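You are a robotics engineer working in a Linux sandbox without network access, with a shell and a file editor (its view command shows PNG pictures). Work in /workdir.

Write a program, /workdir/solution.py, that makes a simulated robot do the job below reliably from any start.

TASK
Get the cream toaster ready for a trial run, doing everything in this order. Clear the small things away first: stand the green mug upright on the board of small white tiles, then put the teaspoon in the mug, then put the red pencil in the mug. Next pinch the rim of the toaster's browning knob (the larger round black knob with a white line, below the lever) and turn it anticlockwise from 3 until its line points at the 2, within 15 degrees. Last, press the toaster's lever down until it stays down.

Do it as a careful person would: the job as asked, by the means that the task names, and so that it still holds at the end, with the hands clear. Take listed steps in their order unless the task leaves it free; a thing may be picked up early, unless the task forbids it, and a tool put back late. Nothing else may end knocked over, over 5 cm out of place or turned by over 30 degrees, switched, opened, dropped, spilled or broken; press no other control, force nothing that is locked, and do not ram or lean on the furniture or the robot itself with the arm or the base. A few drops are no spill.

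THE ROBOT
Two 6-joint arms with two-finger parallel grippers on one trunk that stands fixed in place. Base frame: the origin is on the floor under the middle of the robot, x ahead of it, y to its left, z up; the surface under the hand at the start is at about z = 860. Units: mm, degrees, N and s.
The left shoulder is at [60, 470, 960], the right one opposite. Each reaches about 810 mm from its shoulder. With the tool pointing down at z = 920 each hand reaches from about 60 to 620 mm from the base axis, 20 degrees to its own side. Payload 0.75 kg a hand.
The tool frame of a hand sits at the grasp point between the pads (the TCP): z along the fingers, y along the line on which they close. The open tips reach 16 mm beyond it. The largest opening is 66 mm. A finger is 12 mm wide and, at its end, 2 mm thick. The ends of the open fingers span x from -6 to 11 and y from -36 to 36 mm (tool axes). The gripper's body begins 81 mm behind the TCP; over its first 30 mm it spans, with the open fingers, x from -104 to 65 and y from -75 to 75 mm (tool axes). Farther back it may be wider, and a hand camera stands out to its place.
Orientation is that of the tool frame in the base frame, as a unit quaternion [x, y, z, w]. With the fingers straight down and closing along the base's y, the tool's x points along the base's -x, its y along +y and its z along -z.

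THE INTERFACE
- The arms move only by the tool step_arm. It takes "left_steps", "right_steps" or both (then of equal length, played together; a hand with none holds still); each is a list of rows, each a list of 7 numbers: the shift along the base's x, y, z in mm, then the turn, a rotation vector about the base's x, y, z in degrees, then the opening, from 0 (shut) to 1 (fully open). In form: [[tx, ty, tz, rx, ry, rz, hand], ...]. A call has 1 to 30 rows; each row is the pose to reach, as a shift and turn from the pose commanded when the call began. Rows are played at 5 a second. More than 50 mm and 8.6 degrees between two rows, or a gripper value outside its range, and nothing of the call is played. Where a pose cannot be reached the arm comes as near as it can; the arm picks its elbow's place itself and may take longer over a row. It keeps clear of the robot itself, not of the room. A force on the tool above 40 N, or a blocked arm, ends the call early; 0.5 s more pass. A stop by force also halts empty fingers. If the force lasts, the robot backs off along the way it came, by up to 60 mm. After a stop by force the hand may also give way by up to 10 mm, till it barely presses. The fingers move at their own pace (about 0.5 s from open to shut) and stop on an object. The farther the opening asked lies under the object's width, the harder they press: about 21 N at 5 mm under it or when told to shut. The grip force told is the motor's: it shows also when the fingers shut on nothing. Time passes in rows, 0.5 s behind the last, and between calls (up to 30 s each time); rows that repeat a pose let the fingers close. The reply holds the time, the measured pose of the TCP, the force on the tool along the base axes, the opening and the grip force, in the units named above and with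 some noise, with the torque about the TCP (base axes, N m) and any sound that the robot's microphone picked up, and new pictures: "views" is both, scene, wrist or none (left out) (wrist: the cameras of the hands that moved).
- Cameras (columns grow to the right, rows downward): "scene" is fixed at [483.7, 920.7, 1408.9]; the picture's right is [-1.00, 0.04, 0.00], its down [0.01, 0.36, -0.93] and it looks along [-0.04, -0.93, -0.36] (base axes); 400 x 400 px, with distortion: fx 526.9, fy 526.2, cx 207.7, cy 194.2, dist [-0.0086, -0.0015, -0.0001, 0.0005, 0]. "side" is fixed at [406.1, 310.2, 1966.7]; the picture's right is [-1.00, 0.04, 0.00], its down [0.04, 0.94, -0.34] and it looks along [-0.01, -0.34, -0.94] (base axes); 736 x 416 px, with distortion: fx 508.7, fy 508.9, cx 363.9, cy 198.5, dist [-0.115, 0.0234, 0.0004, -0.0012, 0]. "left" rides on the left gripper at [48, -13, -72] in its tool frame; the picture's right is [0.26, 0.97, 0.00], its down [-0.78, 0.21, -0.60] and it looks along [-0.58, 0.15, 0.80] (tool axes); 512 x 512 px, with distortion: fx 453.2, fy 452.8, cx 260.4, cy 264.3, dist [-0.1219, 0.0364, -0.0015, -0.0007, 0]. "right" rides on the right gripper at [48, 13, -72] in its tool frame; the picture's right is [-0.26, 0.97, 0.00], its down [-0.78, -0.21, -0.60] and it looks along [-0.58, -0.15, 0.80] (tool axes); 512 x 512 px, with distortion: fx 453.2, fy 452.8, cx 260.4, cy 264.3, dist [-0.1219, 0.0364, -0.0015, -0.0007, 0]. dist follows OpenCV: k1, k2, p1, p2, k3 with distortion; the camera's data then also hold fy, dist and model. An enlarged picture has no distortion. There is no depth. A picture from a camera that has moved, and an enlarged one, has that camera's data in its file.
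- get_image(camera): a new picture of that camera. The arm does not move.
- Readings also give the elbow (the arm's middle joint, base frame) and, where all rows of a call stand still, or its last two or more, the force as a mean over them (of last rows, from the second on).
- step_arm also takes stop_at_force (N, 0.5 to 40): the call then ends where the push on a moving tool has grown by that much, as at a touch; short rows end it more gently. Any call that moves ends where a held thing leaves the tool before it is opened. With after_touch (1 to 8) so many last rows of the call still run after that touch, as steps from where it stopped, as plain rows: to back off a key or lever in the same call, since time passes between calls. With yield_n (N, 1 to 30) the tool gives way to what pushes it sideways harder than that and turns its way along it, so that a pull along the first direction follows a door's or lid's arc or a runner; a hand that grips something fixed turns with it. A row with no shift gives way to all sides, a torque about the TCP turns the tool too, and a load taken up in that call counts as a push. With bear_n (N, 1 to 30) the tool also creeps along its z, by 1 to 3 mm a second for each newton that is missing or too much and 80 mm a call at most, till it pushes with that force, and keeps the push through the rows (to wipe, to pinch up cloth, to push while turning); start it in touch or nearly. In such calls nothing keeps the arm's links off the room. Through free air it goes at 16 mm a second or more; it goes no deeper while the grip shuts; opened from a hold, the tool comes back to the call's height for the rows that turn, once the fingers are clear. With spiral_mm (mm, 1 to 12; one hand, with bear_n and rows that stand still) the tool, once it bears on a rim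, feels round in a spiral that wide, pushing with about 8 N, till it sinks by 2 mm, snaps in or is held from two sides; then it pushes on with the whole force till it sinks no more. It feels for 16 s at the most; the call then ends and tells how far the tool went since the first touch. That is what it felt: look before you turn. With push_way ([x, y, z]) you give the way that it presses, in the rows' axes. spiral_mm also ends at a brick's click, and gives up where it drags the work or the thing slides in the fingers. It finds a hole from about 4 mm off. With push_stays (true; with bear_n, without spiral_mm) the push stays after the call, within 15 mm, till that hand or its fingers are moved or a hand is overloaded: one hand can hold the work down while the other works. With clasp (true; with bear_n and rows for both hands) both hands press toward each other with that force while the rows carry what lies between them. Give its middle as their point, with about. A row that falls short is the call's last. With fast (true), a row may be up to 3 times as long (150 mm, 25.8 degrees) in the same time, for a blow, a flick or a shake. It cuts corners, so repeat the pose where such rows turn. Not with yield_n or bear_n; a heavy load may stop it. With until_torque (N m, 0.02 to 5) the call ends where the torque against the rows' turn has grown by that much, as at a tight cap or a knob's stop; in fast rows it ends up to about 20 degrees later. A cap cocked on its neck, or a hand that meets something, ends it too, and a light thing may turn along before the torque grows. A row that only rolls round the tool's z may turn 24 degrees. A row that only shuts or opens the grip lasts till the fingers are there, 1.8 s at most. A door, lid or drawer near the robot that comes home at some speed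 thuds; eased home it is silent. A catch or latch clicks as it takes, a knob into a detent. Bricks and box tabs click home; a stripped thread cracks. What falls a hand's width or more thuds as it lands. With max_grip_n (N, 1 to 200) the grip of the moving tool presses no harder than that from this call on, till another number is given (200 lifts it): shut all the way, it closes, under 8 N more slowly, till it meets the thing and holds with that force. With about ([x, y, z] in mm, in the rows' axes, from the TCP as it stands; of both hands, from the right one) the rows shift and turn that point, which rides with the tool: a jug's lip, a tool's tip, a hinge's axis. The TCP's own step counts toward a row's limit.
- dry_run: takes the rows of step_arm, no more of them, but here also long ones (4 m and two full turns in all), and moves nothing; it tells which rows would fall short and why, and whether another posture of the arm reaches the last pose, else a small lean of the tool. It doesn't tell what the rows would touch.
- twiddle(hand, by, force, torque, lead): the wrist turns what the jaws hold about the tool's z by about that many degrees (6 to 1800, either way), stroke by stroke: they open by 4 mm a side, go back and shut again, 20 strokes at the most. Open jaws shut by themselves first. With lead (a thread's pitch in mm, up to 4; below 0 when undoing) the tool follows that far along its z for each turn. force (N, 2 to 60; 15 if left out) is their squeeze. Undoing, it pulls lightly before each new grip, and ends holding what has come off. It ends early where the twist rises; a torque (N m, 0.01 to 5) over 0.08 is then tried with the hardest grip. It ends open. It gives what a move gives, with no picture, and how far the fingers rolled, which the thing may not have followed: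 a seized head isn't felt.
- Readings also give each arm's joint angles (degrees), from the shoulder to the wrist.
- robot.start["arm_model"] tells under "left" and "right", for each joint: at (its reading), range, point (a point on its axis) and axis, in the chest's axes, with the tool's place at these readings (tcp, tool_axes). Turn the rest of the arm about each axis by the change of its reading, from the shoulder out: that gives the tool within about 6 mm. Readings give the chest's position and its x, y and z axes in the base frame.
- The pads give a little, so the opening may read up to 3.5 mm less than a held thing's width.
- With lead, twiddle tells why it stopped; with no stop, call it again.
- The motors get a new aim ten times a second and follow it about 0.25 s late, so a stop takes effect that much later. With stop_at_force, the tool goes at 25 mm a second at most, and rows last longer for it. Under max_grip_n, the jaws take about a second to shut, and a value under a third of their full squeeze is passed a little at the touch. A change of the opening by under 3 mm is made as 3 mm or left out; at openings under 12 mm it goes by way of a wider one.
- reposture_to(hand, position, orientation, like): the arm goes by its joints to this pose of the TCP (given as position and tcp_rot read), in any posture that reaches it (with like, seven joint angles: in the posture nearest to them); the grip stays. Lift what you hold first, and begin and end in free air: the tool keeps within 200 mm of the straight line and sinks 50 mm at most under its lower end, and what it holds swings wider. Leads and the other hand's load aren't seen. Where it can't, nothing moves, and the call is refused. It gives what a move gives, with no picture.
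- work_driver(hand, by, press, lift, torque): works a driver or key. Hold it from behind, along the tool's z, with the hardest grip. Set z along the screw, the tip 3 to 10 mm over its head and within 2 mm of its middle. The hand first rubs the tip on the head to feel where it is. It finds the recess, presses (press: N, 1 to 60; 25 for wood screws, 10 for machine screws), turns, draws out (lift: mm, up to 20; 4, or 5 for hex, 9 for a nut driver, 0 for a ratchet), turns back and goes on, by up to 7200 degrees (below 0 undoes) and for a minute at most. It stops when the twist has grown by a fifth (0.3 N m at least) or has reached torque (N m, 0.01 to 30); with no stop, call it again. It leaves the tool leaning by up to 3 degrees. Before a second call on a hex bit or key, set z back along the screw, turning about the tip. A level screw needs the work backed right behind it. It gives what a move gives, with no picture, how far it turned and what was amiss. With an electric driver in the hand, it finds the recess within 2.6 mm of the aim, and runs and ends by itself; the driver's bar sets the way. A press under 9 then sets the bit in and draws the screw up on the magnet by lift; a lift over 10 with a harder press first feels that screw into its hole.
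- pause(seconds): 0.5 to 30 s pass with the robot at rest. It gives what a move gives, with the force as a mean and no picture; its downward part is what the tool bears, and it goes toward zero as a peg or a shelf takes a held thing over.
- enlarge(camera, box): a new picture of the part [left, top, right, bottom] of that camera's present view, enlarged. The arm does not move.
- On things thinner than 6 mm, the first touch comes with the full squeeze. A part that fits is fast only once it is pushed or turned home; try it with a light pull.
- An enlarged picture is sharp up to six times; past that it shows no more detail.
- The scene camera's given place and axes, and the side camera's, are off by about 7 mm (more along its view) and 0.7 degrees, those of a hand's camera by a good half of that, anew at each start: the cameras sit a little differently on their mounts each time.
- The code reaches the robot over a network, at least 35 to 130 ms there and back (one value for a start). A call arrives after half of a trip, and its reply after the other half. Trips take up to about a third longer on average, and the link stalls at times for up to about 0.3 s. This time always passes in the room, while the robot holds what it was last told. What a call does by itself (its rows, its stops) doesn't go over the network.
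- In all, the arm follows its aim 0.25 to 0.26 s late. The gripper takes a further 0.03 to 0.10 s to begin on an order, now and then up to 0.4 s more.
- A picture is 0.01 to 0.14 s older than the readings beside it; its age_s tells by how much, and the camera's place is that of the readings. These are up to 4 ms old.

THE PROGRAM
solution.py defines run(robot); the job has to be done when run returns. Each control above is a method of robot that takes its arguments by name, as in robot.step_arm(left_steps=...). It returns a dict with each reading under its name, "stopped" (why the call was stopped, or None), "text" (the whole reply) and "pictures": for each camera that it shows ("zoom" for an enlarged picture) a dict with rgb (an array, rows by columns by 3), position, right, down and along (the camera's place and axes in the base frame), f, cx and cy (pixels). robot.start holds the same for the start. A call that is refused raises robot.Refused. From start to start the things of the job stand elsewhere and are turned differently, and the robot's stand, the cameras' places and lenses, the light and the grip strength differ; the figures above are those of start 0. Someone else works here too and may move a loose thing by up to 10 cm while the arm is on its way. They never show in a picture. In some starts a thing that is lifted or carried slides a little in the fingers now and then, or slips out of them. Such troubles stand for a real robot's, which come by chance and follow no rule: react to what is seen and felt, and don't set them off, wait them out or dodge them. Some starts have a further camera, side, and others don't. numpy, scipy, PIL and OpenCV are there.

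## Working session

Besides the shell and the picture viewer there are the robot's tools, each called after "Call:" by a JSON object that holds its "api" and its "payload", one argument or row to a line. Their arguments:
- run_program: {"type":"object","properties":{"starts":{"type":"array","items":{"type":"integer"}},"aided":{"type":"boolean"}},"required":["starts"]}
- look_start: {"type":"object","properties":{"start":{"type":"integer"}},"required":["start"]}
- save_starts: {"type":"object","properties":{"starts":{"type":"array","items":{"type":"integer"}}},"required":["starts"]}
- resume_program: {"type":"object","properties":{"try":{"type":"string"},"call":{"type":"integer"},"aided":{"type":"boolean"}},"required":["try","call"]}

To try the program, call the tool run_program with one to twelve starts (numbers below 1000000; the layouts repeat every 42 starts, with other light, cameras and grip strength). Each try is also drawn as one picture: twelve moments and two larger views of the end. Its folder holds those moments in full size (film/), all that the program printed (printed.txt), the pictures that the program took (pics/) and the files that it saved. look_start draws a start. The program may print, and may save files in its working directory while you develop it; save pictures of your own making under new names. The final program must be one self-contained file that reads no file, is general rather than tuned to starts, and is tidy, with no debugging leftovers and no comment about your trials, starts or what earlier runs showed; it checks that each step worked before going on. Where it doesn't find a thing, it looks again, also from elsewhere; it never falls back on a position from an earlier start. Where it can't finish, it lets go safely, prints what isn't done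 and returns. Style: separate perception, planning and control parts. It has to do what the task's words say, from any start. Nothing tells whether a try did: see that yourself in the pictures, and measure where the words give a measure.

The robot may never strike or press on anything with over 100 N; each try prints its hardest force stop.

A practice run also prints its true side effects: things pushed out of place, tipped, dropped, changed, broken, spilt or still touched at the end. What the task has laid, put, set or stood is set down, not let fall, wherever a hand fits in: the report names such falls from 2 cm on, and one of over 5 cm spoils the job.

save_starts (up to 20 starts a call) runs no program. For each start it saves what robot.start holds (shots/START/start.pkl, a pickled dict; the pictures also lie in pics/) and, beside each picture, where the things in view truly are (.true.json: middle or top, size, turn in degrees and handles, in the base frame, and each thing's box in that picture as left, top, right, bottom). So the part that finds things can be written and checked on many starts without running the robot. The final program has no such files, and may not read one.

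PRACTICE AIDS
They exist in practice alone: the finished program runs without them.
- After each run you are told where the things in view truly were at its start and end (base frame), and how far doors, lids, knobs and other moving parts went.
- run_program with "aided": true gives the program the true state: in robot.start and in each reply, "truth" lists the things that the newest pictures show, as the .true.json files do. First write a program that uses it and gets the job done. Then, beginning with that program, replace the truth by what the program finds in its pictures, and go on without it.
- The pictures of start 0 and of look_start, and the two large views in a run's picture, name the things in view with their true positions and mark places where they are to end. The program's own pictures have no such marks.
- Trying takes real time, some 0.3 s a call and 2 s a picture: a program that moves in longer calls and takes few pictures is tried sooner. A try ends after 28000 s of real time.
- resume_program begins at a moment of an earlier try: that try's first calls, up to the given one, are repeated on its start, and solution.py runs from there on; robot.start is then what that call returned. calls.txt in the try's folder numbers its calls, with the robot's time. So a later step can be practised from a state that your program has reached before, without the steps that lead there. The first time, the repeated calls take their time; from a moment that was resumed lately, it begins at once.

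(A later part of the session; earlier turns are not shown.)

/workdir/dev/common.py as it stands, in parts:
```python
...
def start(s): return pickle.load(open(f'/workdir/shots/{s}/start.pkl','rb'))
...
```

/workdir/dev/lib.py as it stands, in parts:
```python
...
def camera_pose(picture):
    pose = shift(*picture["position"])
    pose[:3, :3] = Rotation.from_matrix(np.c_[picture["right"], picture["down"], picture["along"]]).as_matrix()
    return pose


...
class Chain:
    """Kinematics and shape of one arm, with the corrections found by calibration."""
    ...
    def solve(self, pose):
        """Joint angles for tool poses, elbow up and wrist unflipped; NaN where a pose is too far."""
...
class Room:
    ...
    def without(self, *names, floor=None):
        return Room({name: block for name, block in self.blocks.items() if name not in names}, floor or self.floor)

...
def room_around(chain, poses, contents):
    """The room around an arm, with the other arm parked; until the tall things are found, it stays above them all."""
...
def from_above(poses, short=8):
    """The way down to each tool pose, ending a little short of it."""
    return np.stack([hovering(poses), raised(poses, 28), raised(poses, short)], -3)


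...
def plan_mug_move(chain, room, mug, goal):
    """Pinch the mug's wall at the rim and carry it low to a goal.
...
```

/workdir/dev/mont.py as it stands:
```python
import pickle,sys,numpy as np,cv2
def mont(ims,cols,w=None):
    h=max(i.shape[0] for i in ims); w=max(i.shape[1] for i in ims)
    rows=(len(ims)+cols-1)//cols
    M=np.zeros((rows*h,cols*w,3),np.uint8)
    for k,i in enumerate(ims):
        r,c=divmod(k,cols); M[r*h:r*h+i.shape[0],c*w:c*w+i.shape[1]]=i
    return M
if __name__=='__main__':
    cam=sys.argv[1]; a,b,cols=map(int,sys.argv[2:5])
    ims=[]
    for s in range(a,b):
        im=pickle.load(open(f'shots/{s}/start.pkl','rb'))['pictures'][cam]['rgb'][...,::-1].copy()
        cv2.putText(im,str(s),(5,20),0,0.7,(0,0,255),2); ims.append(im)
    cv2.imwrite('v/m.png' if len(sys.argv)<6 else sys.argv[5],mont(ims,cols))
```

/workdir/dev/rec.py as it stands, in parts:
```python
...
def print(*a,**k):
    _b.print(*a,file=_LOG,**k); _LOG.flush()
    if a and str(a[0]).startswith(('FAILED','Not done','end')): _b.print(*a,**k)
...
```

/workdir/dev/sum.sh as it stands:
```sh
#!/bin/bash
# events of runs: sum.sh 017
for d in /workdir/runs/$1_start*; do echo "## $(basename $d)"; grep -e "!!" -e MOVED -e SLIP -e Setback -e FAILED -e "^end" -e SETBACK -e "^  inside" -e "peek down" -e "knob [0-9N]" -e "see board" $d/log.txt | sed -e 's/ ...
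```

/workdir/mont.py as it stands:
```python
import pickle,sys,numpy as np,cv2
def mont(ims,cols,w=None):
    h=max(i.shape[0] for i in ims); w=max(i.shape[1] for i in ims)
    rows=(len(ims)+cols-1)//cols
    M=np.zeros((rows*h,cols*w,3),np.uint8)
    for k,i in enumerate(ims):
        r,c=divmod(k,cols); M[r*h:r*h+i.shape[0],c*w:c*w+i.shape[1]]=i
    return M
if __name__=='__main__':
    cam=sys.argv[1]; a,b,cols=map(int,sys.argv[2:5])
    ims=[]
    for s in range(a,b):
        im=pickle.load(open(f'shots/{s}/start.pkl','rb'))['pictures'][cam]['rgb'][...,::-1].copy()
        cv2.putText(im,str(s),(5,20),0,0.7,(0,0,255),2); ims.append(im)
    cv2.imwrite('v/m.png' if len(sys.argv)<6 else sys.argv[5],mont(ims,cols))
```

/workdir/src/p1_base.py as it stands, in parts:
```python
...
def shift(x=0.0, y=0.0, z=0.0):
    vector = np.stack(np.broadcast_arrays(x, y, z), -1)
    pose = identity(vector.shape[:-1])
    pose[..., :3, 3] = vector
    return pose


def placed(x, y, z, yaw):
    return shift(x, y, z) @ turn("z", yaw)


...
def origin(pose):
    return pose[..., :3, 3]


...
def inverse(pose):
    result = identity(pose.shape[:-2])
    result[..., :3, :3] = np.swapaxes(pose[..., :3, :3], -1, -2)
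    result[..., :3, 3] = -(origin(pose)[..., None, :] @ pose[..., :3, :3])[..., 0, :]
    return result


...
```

Call:
{"api": "run_program", "payload": {
  "starts": [115,96,118,119,120,121,122,123,126,127,128,129],
  "aided": true
}}

```text
start 115: the program ran to its end; ended at 457 s after 222 calls; force stops 0; side effects: none; picture: runs/040_start115/film.png
truly, at the start (base frame, mm): mug middle [600.0, 39.0, 907.0], turned 27.0 degrees; tile sample board middle [402.0, 181.0, 871.0], turned 93.0 degrees; teaspoon middle [363.0, -54.0, 867.0], turned -168.0 degrees; pencil middle [370.0, -306.0, 864.0], turned -168.0 degrees; toaster browning dial middle [552.0, -167.0, 898.0], turned to 100.0 degrees (shut 0.0, open 250.0); toaster lever middle [661.0, -137.0, 986.0], slid to -0.0 (shut 0.0, open 76.0); marked panel middle [420.0, 453.0, 875.0], turned -90.0 degrees; toaster cancel button middle [555.0, -107.0, 898.0], slid to -0.0 (shut 0.0, open 2.0); MDF panel middle [420.0, 743.0, 875.0], turned -90.0 degrees; toaster middle [692.0, -137.0, 955.0], turned -90.0 degrees
truly, at the end (base frame, mm): mug middle [415.0, 163.0, 930.0], turned -35.0 degrees; tile sample board middle [402.0, 181.0, 871.0], turned 93.0 degrees; teaspoon middle [383.0, 162.0, 951.0], turned 10.0 degrees; pencil middle [399.0, 154.0, 961.0], turned -96.0 degrees; toaster browning dial middle [551.0, -168.0, 898.0], turned to 50.1 degrees (shut 0.0, open 250.0); toaster lever middle [660.0, -138.0, 911.0], slid to 75.4 (shut 0.0, open 76.0); MDF panel middle [420.0, 743.0, 875.0], turned -90.0 degrees; marked panel middle [420.0, 453.0, 875.0], turned -90.0 degrees
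truly, parts that move: toaster browning dial turns from 0 (shut) to 250 (open) degrees: 100 at the start, 50.1 to 100 on the way, 50.1 at the end; toaster lever slides from 0 (shut) to 76 (open) mm: -0 at the start, -0 to 76 on the way, 75.4 at the end; toaster cancel button slides from 0 (shut) to 2 (open) mm: -0 at the start, -0 to -0 on the way, -0 at the end; vacuum lifter plunger slides from 0 (shut) to 20 (open) mm: -0 at the start, -0 to -0 on the way, -0 at the end; vacuum release button slides from 0 (shut) to 4 (open) mm: -0 at the start, -0 to -0 on the way, -0 at the end
end 222 457.3

start 96: the program ran to its end; ended at 426 s after 199 calls; force stops 0; side effects: none; picture: runs/040_start96/film.png
truly, at the start (base frame, mm): mug middle [634.0, 171.0, 907.0], turned 87.0 degrees; tile sample board middle [420.0, 306.0, 871.0], turned -90.0 degrees; teaspoon middle [384.0, 81.0, 867.0], turned 94.0 degrees; pencil middle [475.0, -4.0, 864.0], turned -99.0 degrees; toaster browning dial middle [552.0, -24.0, 898.0], turned to 100.0 degrees (shut 0.0, open 250.0); toaster lever middle [661.0, 6.0, 986.0], slid to -0.0 (shut 0.0, open 76.0)
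truly, at the end (base frame, mm): mug middle [435.0, 316.0, 930.0], turned 37.0 degrees; tile sample board middle [420.0, 306.0, 871.0], turned -90.0 degrees; teaspoon middle [424.0, 282.0, 954.0], turned 97.0 degrees; pencil middle [430.0, 288.0, 961.0], turned -71.0 degrees; toaster browning dial middle [551.0, -25.0, 898.0], turned to 49.8 degrees (shut 0.0, open 250.0); toaster lever middle [661.0, 6.0, 911.0], slid to 75.4 (shut 0.0, open 76.0); marked panel middle [420.0, 596.0, 875.0], turned -90.0 degrees
truly, parts that move: toaster browning dial turns from 0 (shut) to 250 (open) degrees: 100 at the start, 49.7 to 102.1 on the way, 49.8 at the end; toaster lever slides from 0 (shut) to 76 (open) mm: -0 at the start, -0 to 75.8 on the way, 75.4 at the end; toaster cancel button slides from 0 (shut) to 2 (open) mm: -0 at the start, -0 to -0 on the way, -0 at the end; vacuum lifter plunger slides from 0 (shut) to 20 (open) mm: -0 at the start, -0 to -0 on the way, -0 at the end; vacuum release button slides from 0 (shut) to 4 (open) mm: -0 at the start, -0 to -0 on the way, -0 at the end
end 199 425.9

start 118: the program ran to its end; ended at 490 s after 242 calls; force stops 0; side effects: none; picture: runs/040_start118/film.png
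truly, at the start (base frame, mm): mug middle [661.0, 116.0, 907.0], turned -91.0 degrees; tile sample board middle [420.0, 252.0, 871.0], turned -90.0 degrees; teaspoon middle [330.0, 12.0, 867.0], turned 52.0 degrees; pencil middle [428.0, -211.0, 864.0], turned -148.0 degrees; toaster browning dial middle [552.0, -78.0, 898.0], turned to 100.0 degrees (shut 0.0, open 250.0); toaster lever middle [661.0, -48.0, 986.0], slid to -0.0 (shut 0.0, open 76.0); marked panel middle [420.0, 542.0, 875.0], turned -90.0 degrees; MDF panel middle [420.0, 832.0, 875.0], turned -90.0 degrees
truly, at the end (base frame, mm): mug middle [436.0, 242.0, 930.0], turned -30.0 degrees; tile sample board middle [420.0, 252.0, 871.0], turned -90.0 degrees; teaspoon middle [444.0, 253.0, 954.0], turned 177.0 degrees; pencil middle [428.0, 234.0, 960.0], turned 119.0 degrees; toaster browning dial middle [551.0, -78.0, 898.0], turned to 49.8 degrees (shut 0.0, open 250.0); toaster lever middle [661.0, -48.0, 911.0], slid to 75.4 (shut 0.0, open 76.0); marked panel middle [420.0, 542.0, 875.0], turned -90.0 degrees
truly, parts that move: toaster browning dial turns from 0 (shut) to 250 (open) degrees: 100 at the start, 48.8 to 100.3 on the way, 49.8 at the end; toaster lever slides from 0 (shut) to 76 (open) mm: -0 at the start, -0 to 75.7 on the way, 75.4 at the end; toaster cancel button slides from 0 (shut) to 2 (open) mm: -0 at the start, -0 to -0 on the way, -0 at the end; vacuum lifter plunger slides from 0 (shut) to 20 (open) mm: -0 at the start, -0 to -0 on the way, -0 at the end; vacuum release button slides from 0 (shut) to 4 (open) mm: -0 at the start, -0 to -0 on the way, -0 at the end
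end 242 490.1

start 119: the program ran to its end; ended at 431 s after 208 calls; force stops 0; side effects: none; picture: runs/040_start119/film.png
truly, at the start (base frame, mm): mug middle [612.0, 143.0, 907.0], turned -3.0 degrees; tile sample board middle [389.0, 266.0, 871.0], turned 25.0 degrees; teaspoon middle [346.0, 4.0, 867.0], turned -40.0 degrees; pencil middle [476.0, -38.0, 864.0], turned 72.0 degrees; toaster browning dial middle [514.0, -80.0, 898.0], turned to 100.0 degrees (shut 0.0, open 250.0); toaster lever middle [624.0, -50.0, 986.0], slid to -0.0 (shut 0.0, open 76.0); toaster cancel button middle [518.0, -20.0, 898.0], slid to -0.0 (shut 0.0, open 2.0)
truly, at the end (base frame, mm): mug middle [398.0, 248.0, 930.0], turned -63.0 degrees; tile sample board middle [389.0, 266.0, 871.0], turned 25.0 degrees; teaspoon middle [411.0, 270.0, 953.0], turned -164.0 degrees; pencil middle [404.0, 276.0, 960.0], turned -154.0 degrees; toaster browning dial middle [514.0, -81.0, 898.0], turned to 50.4 degrees (shut 0.0, open 250.0); toaster lever middle [624.0, -50.0, 911.0], slid to 75.4 (shut 0.0, open 76.0); marked panel middle [383.0, 540.0, 875.0], turned -90.0 degrees; MDF panel middle [383.0, 830.0, 875.0], turned -90.0 degrees
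truly, parts that move: toaster browning dial turns from 0 (shut) to 250 (open) degrees: 100 at the start, 50.4 to 100 on the way, 50.4 at the end; toaster lever slides from 0 (shut) to 76 (open) mm: -0 at the start, -0 to 76 on the way, 75.4 at the end; toaster cancel button slides from 0 (shut) to 2 (open) mm: -0 at the start, -0 to -0 on the way, -0 at the end; vacuum lifter plunger slides from 0 (shut) to 20 (open) mm: -0 at the start, -0 to -0 on the way, -0 at the end; vacuum release button slides from 0 (shut) to 4 (open) mm: -0 at the start, -0 to -0 on the way, -0 at the end
end 208 430.5

start 120: the program ran to its end; ended at 446 s after 214 calls; force stops 0; side effects: none; picture: runs/040_start120/film.png
truly, at the start (base frame, mm): mug middle [668.0, 225.0, 907.0], turned -159.0 degrees; tile sample board middle [420.0, 366.0, 871.0], turned -90.0 degrees; teaspoon middle [330.0, 114.0, 867.0], turned -29.0 degrees; pencil middle [420.0, -161.0, 864.0], turned -149.0 degrees; toaster browning dial middle [552.0, 36.0, 898.0], turned to 100.0 degrees (shut 0.0, open 250.0); toaster lever middle [661.0, 66.0, 986.0], slid to -0.0 (shut 0.0, open 76.0); toaster cancel button middle [555.0, 96.0, 898.0], slid to -0.0 (shut 0.0, open 2.0)
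truly, at the end (base frame, mm): mug middle [407.0, 377.0, 930.0], turned 129.0 degrees; tile sample board middle [420.0, 366.0, 871.0], turned -90.0 degrees; teaspoon middle [431.0, 365.0, 949.0], turned -152.0 degrees; pencil middle [414.0, 345.0, 960.0], turned 93.0 degrees; toaster browning dial middle [551.0, 38.0, 898.0], turned to 50.2 degrees (shut 0.0, open 250.0); toaster lever middle [661.0, 67.0, 911.0], slid to 75.4 (shut 0.0, open 76.0); marked panel middle [420.0, 656.0, 875.0], turned -90.0 degrees
truly, parts that move: toaster browning dial turns from 0 (shut) to 250 (open) degrees: 100 at the start, 47.4 to 100 on the way, 50.2 at the end; toaster lever slides from 0 (shut) to 76 (open) mm: -0 at the start, -0 to 76 on the way, 75.4 at the end; toaster cancel button slides from 0 (shut) to 2 (open) mm: -0 at the start, -0 to -0 on the way, -0 at the end; vacuum lifter plunger slides from 0 (shut) to 20 (open) mm: -0 at the start, -0 to -0 on the way, -0 at the end; vacuum release button slides from 0 (shut) to 4 (open) mm: -0 at the start, -0 to -0 on the way, -0 at the end
end 214 446.4

start 121: the program ran to its end; ended at 433 s after 208 calls; force stops 0; side effects: none; picture: runs/040_start121/film.png
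truly, at the start (base frame, mm): mug middle [683.0, 210.0, 907.0], turned -89.0 degrees; tile sample board middle [369.0, 370.0, 871.0], turned 1.0 degrees; teaspoon middle [456.0, 35.0, 867.0], turned -159.0 degrees; pencil middle [350.0, -119.0, 864.0], turned -160.0 degrees; toaster browning dial middle [552.0, 10.0, 898.0], turned to 100.0 degrees (shut 0.0, open 250.0); toaster lever middle [661.0, 40.0, 986.0], slid to -0.0 (shut 0.0, open 76.0)
truly, at the end (base frame, mm): mug middle [353.0, 363.0, 930.0], turned -156.0 degrees; tile sample board middle [369.0, 370.0, 871.0], turned 1.0 degrees; teaspoon middle [391.0, 380.0, 954.0], turned -155.0 degrees; pencil middle [382.0, 383.0, 960.0], turned -146.0 degrees; toaster browning dial middle [552.0, 10.0, 898.0], turned to 50.2 degrees (shut 0.0, open 250.0); toaster lever middle [661.0, 40.0, 911.0], slid to 75.4 (shut 0.0, open 76.0); marked panel middle [420.0, 630.0, 875.0], turned -90.0 degrees
truly, parts that move: toaster browning dial turns from 0 (shut) to 250 (open) degrees: 100 at the start, 47.7 to 100 on the way, 50.2 at the end; toaster lever slides from 0 (shut) to 76 (open) mm: -0 at the start, -0 to 75.6 on the way, 75.4 at the end; toaster cancel button slides from 0 (shut) to 2 (open) mm: -0 at the start, -0 to -0 on the way, -0 at the end; vacuum lifter plunger slides from 0 (shut) to 20 (open) mm: -0 at the start, -0 to -0 on the way, -0 at the end
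end 208 432.7

start 122: the program ran to its end; ended at 405 s after 199 calls; force stops 0; side effects: none; picture: runs/040_start122/film.png
truly, at the start (base frame, mm): mug middle [666.0, -76.0, 907.0], turned 82.0 degrees; tile sample board middle [411.0, 83.0, 871.0], turned 165.0 degrees; teaspoon middle [487.0, -143.0, 867.0], turned 104.0 degrees; pencil middle [456.0, -327.0, 864.0], turned -121.0 degrees; toaster browning dial middle [551.0, -277.0, 898.0], turned to 100.0 degrees (shut 0.0, open 250.0); toaster lever middle [661.0, -247.0, 986.0], slid to -0.0 (shut 0.0, open 76.0); marked panel middle [420.0, 343.0, 875.0], turned -90.0 degrees; MDF panel middle [420.0, 633.0, 875.0], turned -90.0 degrees; toaster cancel button middle [555.0, -217.0, 898.0], slid to -0.0 (shut 0.0, open 2.0); sanding block middle [620.0, 440.0, 875.0], turned -90.0 degrees
truly, at the end (base frame, mm): mug middle [410.0, 105.0, 930.0], turned 98.0 degrees; tile sample board middle [411.0, 83.0, 871.0], turned 165.0 degrees; teaspoon middle [434.0, 93.0, 954.0], turned -159.0 degrees; pencil middle [427.0, 99.0, 961.0], turned 39.0 degrees; toaster browning dial middle [551.0, -278.0, 898.0], turned to 50.4 degrees (shut 0.0, open 250.0); toaster lever middle [660.0, -248.0, 911.0], slid to 75.4 (shut 0.0, open 76.0); MDF panel middle [420.0, 633.0, 875.0], turned -90.0 degrees; marked panel middle [420.0, 343.0, 875.0], turned -90.0 degrees
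truly, parts that move: toaster browning dial turns from 0 (shut) to 250 (open) degrees: 100 at the start, 50.4 to 100.2 on the way, 50.4 at the end; toaster lever slides from 0 (shut) to 76 (open) mm: -0 at the start, -0 to 76 on the way, 75.4 at the end; toaster cancel button slides from 0 (shut) to 2 (open) mm: -0 at the start, -0 to -0 on the way, -0 at the end; vacuum release button slides from 0 (shut) to 4 (open) mm: -0 at the start, -0 to -0 on the way, -0 at the end; vacuum lifter plunger slides from 0 (shut) to 20 (open) mm: -0 at the start, -0 to -0 on the way, -0 at the end
end 199 405.3

start 123: the program ran to its end; ended at 260 s after 136 calls; force stops 30, the hardest at 40 N; side effects: none; picture: runs/040_start123/film.png
truly, at the start (base frame, mm): mug middle [622.0, -64.0, 907.0], turned -16.0 degrees; tile sample board middle [380.0, 16.0, 871.0], turned -71.0 degrees; teaspoon middle [355.0, -240.0, 867.0], turned 121.0 degrees; pencil middle [404.0, -395.0, 864.0], turned 40.0 degrees; toaster browning dial middle [551.0, -253.0, 898.0], turned to 100.0 degrees (shut 0.0, open 250.0); toaster lever middle [661.0, -223.0, 986.0], slid to -0.0 (shut 0.0, open 76.0); marked panel middle [420.0, 367.0, 875.0], turned -90.0 degrees; MDF panel middle [420.0, 657.0, 875.0], turned -90.0 degrees; toaster cancel button middle [555.0, -193.0, 898.0], slid to -0.0 (shut 0.0, open 2.0); sanding block middle [620.0, 490.0, 875.0], turned -90.0 degrees
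truly, at the end (base frame, mm): mug middle [753.0, -26.0, 907.0], turned 41.0 degrees; tile sample board middle [380.0, 16.0, 871.0], turned -71.0 degrees; teaspoon middle [355.0, -240.0, 867.0], turned 121.0 degrees; pencil middle [404.0, -395.0, 864.0], turned 40.0 degrees; toaster browning dial middle [551.0, -254.0, 898.0], turned to 100.0 degrees (shut 0.0, open 250.0); toaster lever middle [660.0, -224.0, 986.0], slid to -0.0 (shut 0.0, open 76.0); MDF panel middle [420.0, 657.0, 875.0], turned -90.0 degrees; marked panel middle [420.0, 367.0, 875.0], turned -90.0 degrees
truly, parts that move: toaster browning dial turns from 0 (shut) to 250 (open) degrees: 100 at the start, 100 to 100 on the way, 100 at the end; toaster lever slides from 0 (shut) to 76 (open) mm: -0 at the start, -0 to -0 on the way, -0 at the end; toaster cancel button slides from 0 (shut) to 2 (open) mm: -0 at the start, -0 to -0 on the way, -0 at the end; vacuum lifter plunger slides from 0 (shut) to 20 (open) mm: -0 at the start, -0 to -0 on the way, -0 at the end; vacuum release button slides from 0 (shut) to 4 (open) mm: -0 at the start, -0 to -0 on the way, -0 at the end
FAILED
end 136 259.7

start 126: the program ran to its end; ended at 344 s after 175 calls; force stops 0; side effects: none; picture: runs/040_start126/film.png
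truly, at the start (base frame, mm): mug middle [608.0, -30.0, 907.0], turned -161.0 degrees; tile sample board middle [397.0, 157.0, 871.0], turned -178.0 degrees; teaspoon middle [337.0, -170.0, 867.0], turned 61.0 degrees; pencil middle [482.0, -306.0, 864.0], turned -5.0 degrees; toaster browning dial middle [552.0, -219.0, 898.0], turned to 100.0 degrees (shut 0.0, open 250.0); toaster lever middle [661.0, -189.0, 986.0], slid to -0.0 (shut 0.0, open 76.0); marked panel middle [420.0, 401.0, 875.0], turned -90.0 degrees; MDF panel middle [420.0, 691.0, 875.0], turned -90.0 degrees; toaster cancel button middle [555.0, -159.0, 898.0], slid to -0.0 (shut 0.0, open 2.0); sanding block middle [620.0, 540.0, 875.0], turned -90.0 degrees
truly, at the end (base frame, mm): mug middle [387.0, 157.0, 930.0], turned -136.0 degrees; tile sample board middle [397.0, 157.0, 871.0], turned -178.0 degrees; teaspoon middle [397.0, 146.0, 954.0], turned 91.0 degrees; pencil middle [391.0, 152.0, 960.0], turned 85.0 degrees; toaster browning dial middle [551.0, -219.0, 898.0], turned to 50.2 degrees (shut 0.0, open 250.0); toaster lever middle [661.0, -189.0, 911.0], slid to 75.4 (shut 0.0, open 76.0); marked panel middle [420.0, 401.0, 875.0], turned -90.0 degrees
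truly, parts that move: toaster browning dial turns from 0 (shut) to 250 (open) degrees: 100 at the start, 50.2 to 100.6 on the way, 50.2 at the end; toaster lever slides from 0 (shut) to 76 (open) mm: -0 at the start, -0 to 76 on the way, 75.4 at the end; toaster cancel button slides from 0 (shut) to 2 (open) mm: -0 at the start, -0 to -0 on the way, -0 at the end; vacuum lifter plunger slides from 0 (shut) to 20 (open) mm: -0 at the start, -0 to -0 on the way, -0 at the end; vacuum release button slides from 0 (shut) to 4 (open) mm: -0 at the start, -0 to -0 on the way, -0 at the end
end 175 344.2

start 127: the program ran to its end; ended at 477 s after 239 calls; force stops 0; side effects: none; picture: runs/040_start127/film.png
truly, at the start (base frame, mm): mug middle [626.0, 150.0, 907.0], turned 2.0 degrees; tile sample board middle [412.0, 313.0, 871.0], turned 102.0 degrees; teaspoon middle [392.0, 104.0, 867.0], turned 39.0 degrees; pencil middle [382.0, -160.0, 864.0], turned 51.0 degrees; toaster browning dial middle [514.0, -30.0, 898.0], turned to 100.0 degrees (shut 0.0, open 250.0); toaster lever middle [623.0, 0.0, 986.0], slid to -0.0 (shut 0.0, open 76.0); grout sponge middle [582.0, 300.0, 876.0]
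truly, at the end (base frame, mm): mug middle [421.0, 297.0, 930.0], turned -57.0 degrees; tile sample board middle [412.0, 313.0, 871.0], turned 102.0 degrees; teaspoon middle [413.0, 288.0, 954.0], turned 97.0 degrees; pencil middle [428.0, 305.0, 960.0], turned 154.0 degrees; toaster browning dial middle [513.0, -31.0, 898.0], turned to 49.6 degrees (shut 0.0, open 250.0); toaster lever middle [623.0, 0.0, 911.0], slid to 75.4 (shut 0.0, open 76.0); marked panel middle [382.0, 590.0, 875.0], turned -90.0 degrees; MDF panel middle [382.0, 880.0, 875.0], turned -90.0 degrees
truly, parts that move: toaster browning dial turns from 0 (shut) to 250 (open) degrees: 100 at the start, 49.3 to 101.2 on the way, 49.6 at the end; toaster lever slides from 0 (shut) to 76 (open) mm: -0 at the start, -0 to 76 on the way, 75.4 at the end; toaster cancel button slides from 0 (shut) to 2 (open) mm: -0 at the start, -0 to -0 on the way, -0 at the end; vacuum lifter plunger slides from 0 (shut) to 20 (open) mm: -0 at the start, -0 to -0 on the way, -0 at the end; vacuum release button slides from 0 (shut) to 4 (open) mm: -0 at the start, -0 to -0 on the way, -0 at the end
end 239 476.7

start 128: the program ran to its end; ended at 523 s after 239 calls; force stops 0; side effects: none; picture: runs/040_start128/film.png
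truly, at the start (base frame, mm): mug middle [677.0, 162.0, 907.0], turned 0.0 degrees; tile sample board middle [425.0, 310.0, 871.0], turned 172.0 degrees; teaspoon middle [528.0, -63.0, 867.0], turned 103.0 degrees; pencil middle [411.0, -128.0, 864.0], turned 35.0 degrees; toaster browning dial middle [602.0, -60.0, 898.0], turned to 100.0 degrees (shut 0.0, open 250.0); toaster lever middle [711.0, -30.0, 986.0], slid to -0.0 (shut 0.0, open 76.0); marked panel middle [470.0, 560.0, 875.0], turned -90.0 degrees; MDF panel middle [470.0, 850.0, 875.0], turned -90.0 degrees
truly, at the end (base frame, mm): mug middle [435.0, 291.0, 930.0], turned -53.0 degrees; tile sample board middle [425.0, 310.0, 871.0], turned 172.0 degrees; teaspoon middle [436.0, 325.0, 956.0], turned -110.0 degrees; pencil middle [431.0, 309.0, 975.0], turned 32.0 degrees; toaster browning dial middle [601.0, -61.0, 898.0], turned to 49.6 degrees (shut 0.0, open 250.0); toaster lever middle [711.0, -30.0, 911.0], slid to 75.4 (shut 0.0, open 76.0); marked panel middle [470.0, 560.0, 875.0], turned -90.0 degrees
truly, parts that move: toaster browning dial turns from 0 (shut) to 250 (open) degrees: 100 at the start, 49.4 to 100 on the way, 49.6 at the end; toaster lever slides from 0 (shut) to 76 (open) mm: -0 at the start, -0 to 76 on the way, 75.4 at the end; toaster cancel button slides from 0 (shut) to 2 (open) mm: -0 at the start, -0 to -0 on the way, -0 at the end; vacuum lifter plunger slides from 0 (shut) to 20 (open) mm: -0 at the start, -0 to -0 on the way, -0 at the end; vacuum release button slides from 0 (shut) to 4 (open) mm: -0 at the start, -0 to -0 on the way, -0 at the end
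end 239 522.6

start 129: the program ran to its end; ended at 419 s after 200 calls; force stops 0; side effects: none; picture: runs/040_start129/film.png
truly, at the start (base frame, mm): mug middle [612.0, 41.0, 907.0], turned -3.0 degrees; tile sample board middle [373.0, 206.0, 871.0], turned -93.0 degrees; teaspoon middle [471.0, -29.0, 867.0], turned 146.0 degrees; pencil middle [455.0, -263.0, 864.0], turned 162.0 degrees; toaster browning dial middle [551.0, -156.0, 898.0], turned to 100.0 degrees (shut 0.0, open 250.0); toaster lever middle [661.0, -126.0, 986.0], slid to -0.0 (shut 0.0, open 76.0); marked panel middle [420.0, 464.0, 875.0], turned -90.0 degrees; toaster cancel button middle [555.0, -96.0, 898.0], slid to -0.0 (shut 0.0, open 2.0); MDF panel middle [420.0, 754.0, 875.0], turned -90.0 degrees
truly, at the end (base frame, mm): mug middle [374.0, 179.0, 930.0], turned -76.0 degrees; tile sample board middle [373.0, 206.0, 871.0], turned -93.0 degrees; teaspoon middle [375.0, 174.0, 953.0], turned 101.0 degrees; pencil middle [365.0, 178.0, 961.0], turned -104.0 degrees; toaster browning dial middle [552.0, -156.0, 898.0], turned to 50.3 degrees (shut 0.0, open 250.0); toaster lever middle [662.0, -126.0, 911.0], slid to 75.4 (shut 0.0, open 76.0); marked panel middle [420.0, 464.0, 875.0], turned -90.0 degrees
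truly, parts that move: toaster browning dial turns from 0 (shut) to 250 (open) degrees: 100 at the start, 43 to 100 on the way, 50.3 at the end; toaster lever slides from 0 (shut) to 76 (open) mm: -0 at the start, -0 to 76 on the way, 75.4 at the end; toaster cancel button slides from 0 (shut) to 2 (open) mm: -0 at the start, -0 to -0 on the way, -0 at the end; vacuum lifter plunger slides from 0 (shut) to 20 (open) mm: -0 at the start, -0 to -0 on the way, -0 at the end; vacuum release button slides from 0 (shut) to 4 (open) mm: -0 at the start, -0 to -0 on the way, -0 at the end
end 200 419.0
```

```bash
cd /workdir && dev/sum.sh 040 | grep -v "^ !! call" | cut -c1-420; grep -h lowered runs/040_*/log.txt | tr '\n' ';'; echo; sed -n '/standing the mug/,$p' runs/040_start123/log.txt | cut -c1-190 | head -48
```

```text
## 040_start115
 MOVED mug [600, 39, 908] [598, 45, 909] calls 43 44 tilt 3; !! call 45 row 8 (left hand): SLIP; SLIP mug [536.1, 45, 1011] [('mug', [580, 21, 907], 0), ('teaspoon', [363, -54, 867], 0), ('pencil', [370, -306, 864], 0)];Setback: the left arm reports: stopped in row 8 (left hand): SLIP; MOVED spoon [409, -72, 867] [404, -76, 867] calls 118 119 tilt 2; inside spoon 0.36 True; inside spoon 0.76 True; inside pencil 0.84 
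## 040_start118
Setback: the fingers did not get hold of the spoon.; inside spoon 0.97 True; inside pencil 1 True; knob 102; knob 48;end 242 490.1;
## 040_start119
 MOVED mug [612, 143, 907] [526, 96, 908] calls 34 35 tilt 1;Setback: the mug is no longer where it was.; inside spoon 0.88 True; inside pencil 1 True; knob 100; knob 52;end 208 430.5;
## 040_start120
 MOVED mug [668, 225, 907] [675, 220, 908] calls 45 46 tilt 2; inside spoon 0.97 True; inside pencil 1 True; knob 104; knob 50;end 214 446.4;
## 040_start121
 MOVED mug [683, 210, 907] [694, 209, 909] calls 45 46 tilt 2; inside spoon 0.9 True; inside pencil 1 True; knob 102; knob 52;end 208 432.7;
## 040_start122
 MOVED mug [666, -76, 907] [683, -83, 916] calls 44 45 tilt 30;Setback: the fingers did not get hold of the spoon.; inside spoon 0.92 True; inside pencil 1 True; knob 100; knob 52;end 199 405.3;
## 040_start123
 MOVED mug [622, -64, 907] [716, -41, 907] calls 31 32 tilt 0;Setback: the mug is no longer where it was.; MOVED mug [716, -41, 907] [740, -37, 935] calls 49 50 tilt 33; !! call 51 row 9 (right hand): FORCE; !! call 52 reposture_to stopped (right hand): FORCE; !! call 54 row 8 (right hand): FORCE; !! call 56 row 3 (right hand): FORCE; !! call 58 row 3 (right hand): FORCE; !! call 60 row 4 (right hand): FORCE;Setback:
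## 040_start126
 MOVED mug [608, -30, 907] [629, -39, 920] calls 44 45 tilt 27; inside spoon 0.79 True; inside pencil 0.41 True; inside pencil 1 True; knob 100; knob 48;end 175 344.2;
## 040_start127
## 040_start128
 MOVED mug [677, 162, 907] [675, 168, 910] calls 42 43 tilt 3; MOVED pencil [411, -128, 864] [390, -134, 864] calls 62 63 tilt 21; MOVED pencil [390, -134, 864] [379, -133, 864] calls 81 82 tilt 114; inside spoon 0.84 True; !! call 133 row 8 (right hand): SLIP; SLIP pencil [345.6, -162.6, 943.5] [('mug', [435, 291, 930], 0), ('teaspoon', [445, 315, 954], 70), ('pencil', [365, -130, 863], 111)];Setback: the right arm 
## 040_start129
 inside spoon 0.56 True; inside pencil 0 True; inside pencil 1 True; knob 104; knob 52;end 200 419;
## 040_start96
 inside spoon 1 True; inside pencil 1 True; knob 100; knob 52;end 199 425.9;
  lowered spoon 0.5;  lowered pencil 4.5;  lowered spoon -1.2;  lowered pencil -1.6;  lowered spoon 0.2;  lowered pencil 0.5;  lowered spoon -1.4;  lowered pencil 0.6;  lowered spoon 1.3;  lowered pencil 0.5;  lowered spoon 0.8;  lowered pencil 8.4;  lowered spoon 5.8;  lowered pencil 2.4;  lowered spoon -0.7;  lowered pencil -1.2;  lowered spoon 0.5;  lowered pencil 3.6;  lowered spoon 0.6;  lowered pencil 4.3;  lowered spoon 1.9;  lowered pencil 4.5;
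== standing the mug on the tile board 29 87.0
   see hint mug v0s 0.67 d1180 el24 [  0.7 -11.9   0.   72.8]
   see mug v12r 0.78 d291 el63 [-0.8 -9.5  0.   1.9]
  plan carry the mug right 61 tilt 48 lean 0 [  44.   43.   58.  -29.   37. -140.]
   MOVED mug [622.0, -64.0, 907.0] [716.0, -41.0, 907.0] calls 31 32 tilt 0 hands [247.3, 595.0, 1189.3] [558.8, -29.7, 1003.4]
   see rim mug v13r 0.00 d236 el73 [-82.1 -45.4   0.    1.9]
Setback: the mug is no longer where it was.
   see mug v14r 0.83 d350 el52 [ -1.2 -10.1   0.   -3.7]
   see mug v15r 0.80 d307 el68 [ -0.7 -10.6   0.    1.4]
   see mug v16r 0.86 d319 el63 [-0.6 -9.4  0.   0.1]
  plan carry the mug right 227 tilt 54 lean 40 [ 37.  53.  47.  -9.  17. -36.]
   see rim mug v17r 0.63 d190 el43 [ 4.9 -3.8  0.   0.1]
   MOVED mug [716.0, -41.0, 907.0] [740.0, -37.0, 935.0] calls 49 50 tilt 33 hands [247.1, 594.7, 1189.4] [663.0, -5.5, 958.2]
  width 5.5
   !! call 51 step_arm stopped in row 9 (right hand): the force on the tool passed its limit at 40 []
      at [659.7, -7.6, 986.1] [38.1, 55.3, 0.0, 35.4, -3.7, 26.9, -41.0] [-27.7, -22.3, -6.0]  N (the readings are from after the stop); the commanded pose is now the measured one
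   !! call 52 reposture_to stopped (right hand): the force on the tool passed its limit at 40 N (the r []
      at [660.5, -6.9, 988.2] [38.1, 55.4, 0.0, 34.9, -3.9, 27.0, -40.5] [9.0, 7.8, 0.4] eadings are from after the stop); the commanded pose is now the measured one
   !! call 54 step_arm stopped in row 8 (right hand): the force on the tool passed its limit at 40 []
      at [662.8, -7.8, 986.5] [38.2, 56.2, 0.0, 33.6, -5.8, 27.8, -39.4] [-10.9, -9.1, -3.1]  N (the readings are from after the stop); the commanded pose is now the measured one
   !! call 56 step_arm stopped in row 3 (right hand): the force on the tool passed its limit at 40 []
      at [662.4, -6.4, 970.0] [38.3, 57.2, 0.0, 34.4, -6.0, 26.7, -38.4] [11.7, 9.4, -0.4]  N (the readings are from after the stop); the commanded pose is now the measured one
   !! call 58 step_arm stopped in row 3 (right hand): the force on the tool passed its limit at 40 []
      at [661.4, -6.2, 953.6] [38.3, 58.1, 0.0, 34.9, -6.0, 26.6, -38.0] [7.5, 6.0, -0.6]  N (the readings are from after the stop); the commanded pose is now the measured one
   !! call 60 step_arm stopped in row 4 (right hand): the force on the tool passed its limit at 40 []
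      at [659.9, -4.7, 951.5] [38.5, 58.1, 0.0, 35.4, -6.4, 26.3, -37.6] [10.0, 8.9, 2.5]  N (the readings are from after the stop); the commanded pose is now the measured one
Setback: the right arm reports: stopped in row 4 (right hand): the force on the tool passed its limit at 40 N (the readings are from after the stop); the commanded pose is now the measured o
   !! call 62 step_arm stopped in row 6 (right hand): the force on the tool passed its limit at 40 []
      at [664.5, -6.6, 979.4] [38.2, 57.6, 0.0, 31.9, -6.0, 28.5, -39.0] [2.1, 1.0, -0.7]  N (the readings are from after the stop); the commanded pose is now the measured one
   !! call 64 step_arm stopped in row 3 (right hand): the force on the tool passed its limit at 40 []
      at [660.2, -7.9, 954.7] [38.2, 58.4, 0.0, 33.2, -4.7, 29.6, -38.5] [-13.8, -11.2, -2.6]  N (the readings are from after the stop); the commanded pose is now the measured one
   !! call 66 step_arm stopped in row 3 (right hand): the force on the tool passed its limit at 40 []
      at [657.5, -7.4, 954.8] [38.3, 58.2, 0.0, 33.1, -4.3, 30.8, -37.8] [7.6, 6.3, 3.0]  N (the readings are from after the stop); the commanded pose is now the measured one
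   !! call 68 step_arm stopped in row 5 (right hand): the force on the tool passed its limit at 40 []
      at [651.8, -6.8, 952.4] [38.6, 57.7, 0.0, 33.7, -3.7, 32.3, -37.4] [11.1, 8.4, 3.3]  N (the readings are from after the stop); the commanded pose is now the measured one
   !! call 70 step_arm stopped in row 6 (right hand): the force on the tool passed its limit at 40 []
      at [663.8, -5.3, 989.5] [38.3, 57.3, 0.0, 31.0, -5.5, 29.0, -39.2] [-5.3, -3.5, -2.3]  N (the readings are from after the stop); the commanded pose is now the measured one
   !! call 72 step_arm stopped in row 5 (right hand): the force on the tool passed its limit at 40 []
      at [659.6, -7.3, 973.7] [38.3, 58.1, 0.0, 30.5, -4.9, 32.4, -38.5] [-0.5, -2.1, -2.3]  N (the readings are from after the stop); the commanded pose is now the measured one
   !! call 74 step_arm stopped in row 3 (right hand): the force on the tool passed its limit at 40 []
      at [656.3, -8.0, 953.2] [38.3, 58.8, 0.0, 31.5, -3.7, 33.1, -38.6] [1.0, 0.5, 1.1]  N (the readings are from after the stop); the commanded pose is now the measured one
   !! call 76 step_arm stopped in row 4 (right hand): the force on the tool passed its limit at 40 []
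      at [652.6, -5.7, 951.4] [38.6, 58.3, 0.0, 32.6, -3.4, 32.8, -38.2] [3.6, 2.1, 2.1]  N (the readings are from after the stop); the commanded pose is now the measured one
   !! call 78 step_arm stopped in row 4 (right hand): the force on the tool passed its limit at 40 []
      at [654.0, -6.0, 952.3] [38.5, 58.2, 0.0, 33.1, -3.7, 31.7, -38.0] [11.1, 7.9, 2.5]  N (the readings are from after the stop); the commanded pose is now the measured one
   !! call 80 step_arm stopped in row 6 (right hand): the force on the tool passed its limit at 40 []
      at [661.4, -7.2, 966.9] [38.2, 58.0, 0.0, 32.4, -5.2, 29.7, -38.8] [-11.6, -8.8, -3.2]  N (the readings are from after the stop); the commanded pose is now the measured one
   !! call 82 step_arm stopped in row 5 (right hand): the force on the tool passed its limit at 40 []
```

```bash
cd /workdir/dev && cat > t70.py <<'EOF'
import sys,pickle; from lib import *
np.set_printoptions(precision=0,suppress=True,linewidth=200)
R=pickle.load(open('/workdir/runs/040_start123/views.pkl','rb')) if False else None
import common
st=common.start(0) if hasattr(common,'start') else None
def chain(side):
    pose=shift(*st[side+'_position']); pose[:3,:3]=Rotation.from_quat(st[side+'_tcp_rot']).as_matrix()
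    return Chain(side,inverse(pose)@camera_pose(st['pictures'][side]))
C=[chain('left'),chain('right')]
for x,y,yaw in[(660,-50,0),(680,0,0),(700,-40,-16),(716,-41,-16),(716,-41,160),(730,-40,90),(745,-20,0),(720,60,0),(740,80,0),(760,120,0),(780,200,0),(800,250,0)]:
    P={'board':placed(380,y+60,882,0),'toaster':placed(551,y-200,860,0),'mug':placed(x,y,860,yaw)}
    out=[]
    for c in C:
        p=plan_mug_move(c,room_around(c,P,set()).without('mug','contents'),P['mug'],origin(P['board']))
        if np.isfinite(p.cost):
            q=c.solve(p.stations@p.hold); h=c.solve(from_above(p.stations[0]@p.hold))
            out.append('%s cost %3.0f tilt %2.0f lean %2.0f elbows %s hover %s'%(c.sign,p.cost,np.degrees(np.arccos(-p.hold[2,2])),np.degrees(np.arccos(min(1,p.stations[0][2,2]))),q[:4,2],h[:2,2]))
    print((x,y,yaw),' | '.join(out))
EOF
sed -n 1,25p common.py | cut -c1-160; python t70.py
```

```text
import sys,json,glob,pickle,time
sys.path.insert(0,'/workdir/dev')
from lib import *
from mont import mont
np.set_printoptions(precision=1,suppress=True,linewidth=200)
def truth(s):
    T={}
    for f in glob.glob(f'/workdir/shots/{s}/pics/*.true.json'):
        for t in json.load(open(f))['things']: T.setdefault(t['name'],{}).update(t)
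    return T
def start(s): return pickle.load(open(f'/workdir/shots/{s}/start.pkl','rb'))
def tposes(T):
    P={}
    if 'mug' in T: t=T['mug']; P['mug']=placed(*t['centre'][:2],t['foot_top_z'][0],t['yaw'])@shift(-19)
    if 'tile sample board' in T: t=T['tile sample board']; P['board']=placed(*t['centre'][:2],882,t['yaw'])
    for a,b in(('spoon','teaspoon'),('pencil','pencil')):
        if b in T: t=T[b]; P[a]=placed(*t['centre'][:2],860,t['yaw'])
    if 'toaster browning dial' in T: P['toaster']=placed(*T['toaster browning dial']['centre'][:2],860,0)
    elif 'toaster lever' in T: h=T['toaster lever']['handles'][0]; P['toaster']=placed(h[0]+9.5,h[1]-30,860,0)
    return P
def recs(run):
    R=pickle.load(open(f'/workdir/runs/{run}/views.pkl','rb'))
    return R
def vw(r):
    a=r['args']
(660, -50, 0) -1 cost 317 tilt 42 lean 56 elbows [40.6 32.4 44.5 44.9] hover [52.8 37.3] | 1 cost 121 tilt 48 lean 32 elbows [52.4 44.7 57.3 67.1] hover [58.9 49. ]
(680, 0, 0) -1 cost 222 tilt 48 lean 48 elbows [45.1 37.7 52.2 54.6] hover [55.3 42. ] | 1 cost 388 tilt 54 lean 56 elbows [38.1 30.5 39.7 49. ] hover [51.8 35.1]
(700, -40, -16) 1 cost 292 tilt 48 lean 56 elbows [45.  38.5 44.3 52.2] hover [56.1 42.3]
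(716, -41, -16) 1 cost 430 tilt 60 lean 56 elbows [38.4 31.8 47.4 57.3] hover [53.1 35.8]
(716, -41, 160) 
(730, -40, 90) 
(745, -20, 0) 
(720, 60, 0) -1 cost 219 tilt 48 lean 48 elbows [46.7 39.7 59.6 64.4] hover [56.8 43.8]
(740, 80, 0) -1 cost 256 tilt 30 lean 56 elbows [45.1 37.2 52.  54.8] hover [54.9 41.8]
(760, 120, 0) -1 cost 251 tilt 36 lean 56 elbows [47.3 40.4 58.2 62.5] hover [57.2 44.4]
(780, 200, 0) -1 cost 185 tilt 48 lean 40 elbows [44.4 35.8 67.8 76.2] hover [54.  40.8]
(800, 250, 0) -1 cost 200 tilt 48 lean 48 elbows [48.6 41.9 67.2 76.8] hover [57.9 45.8]
```

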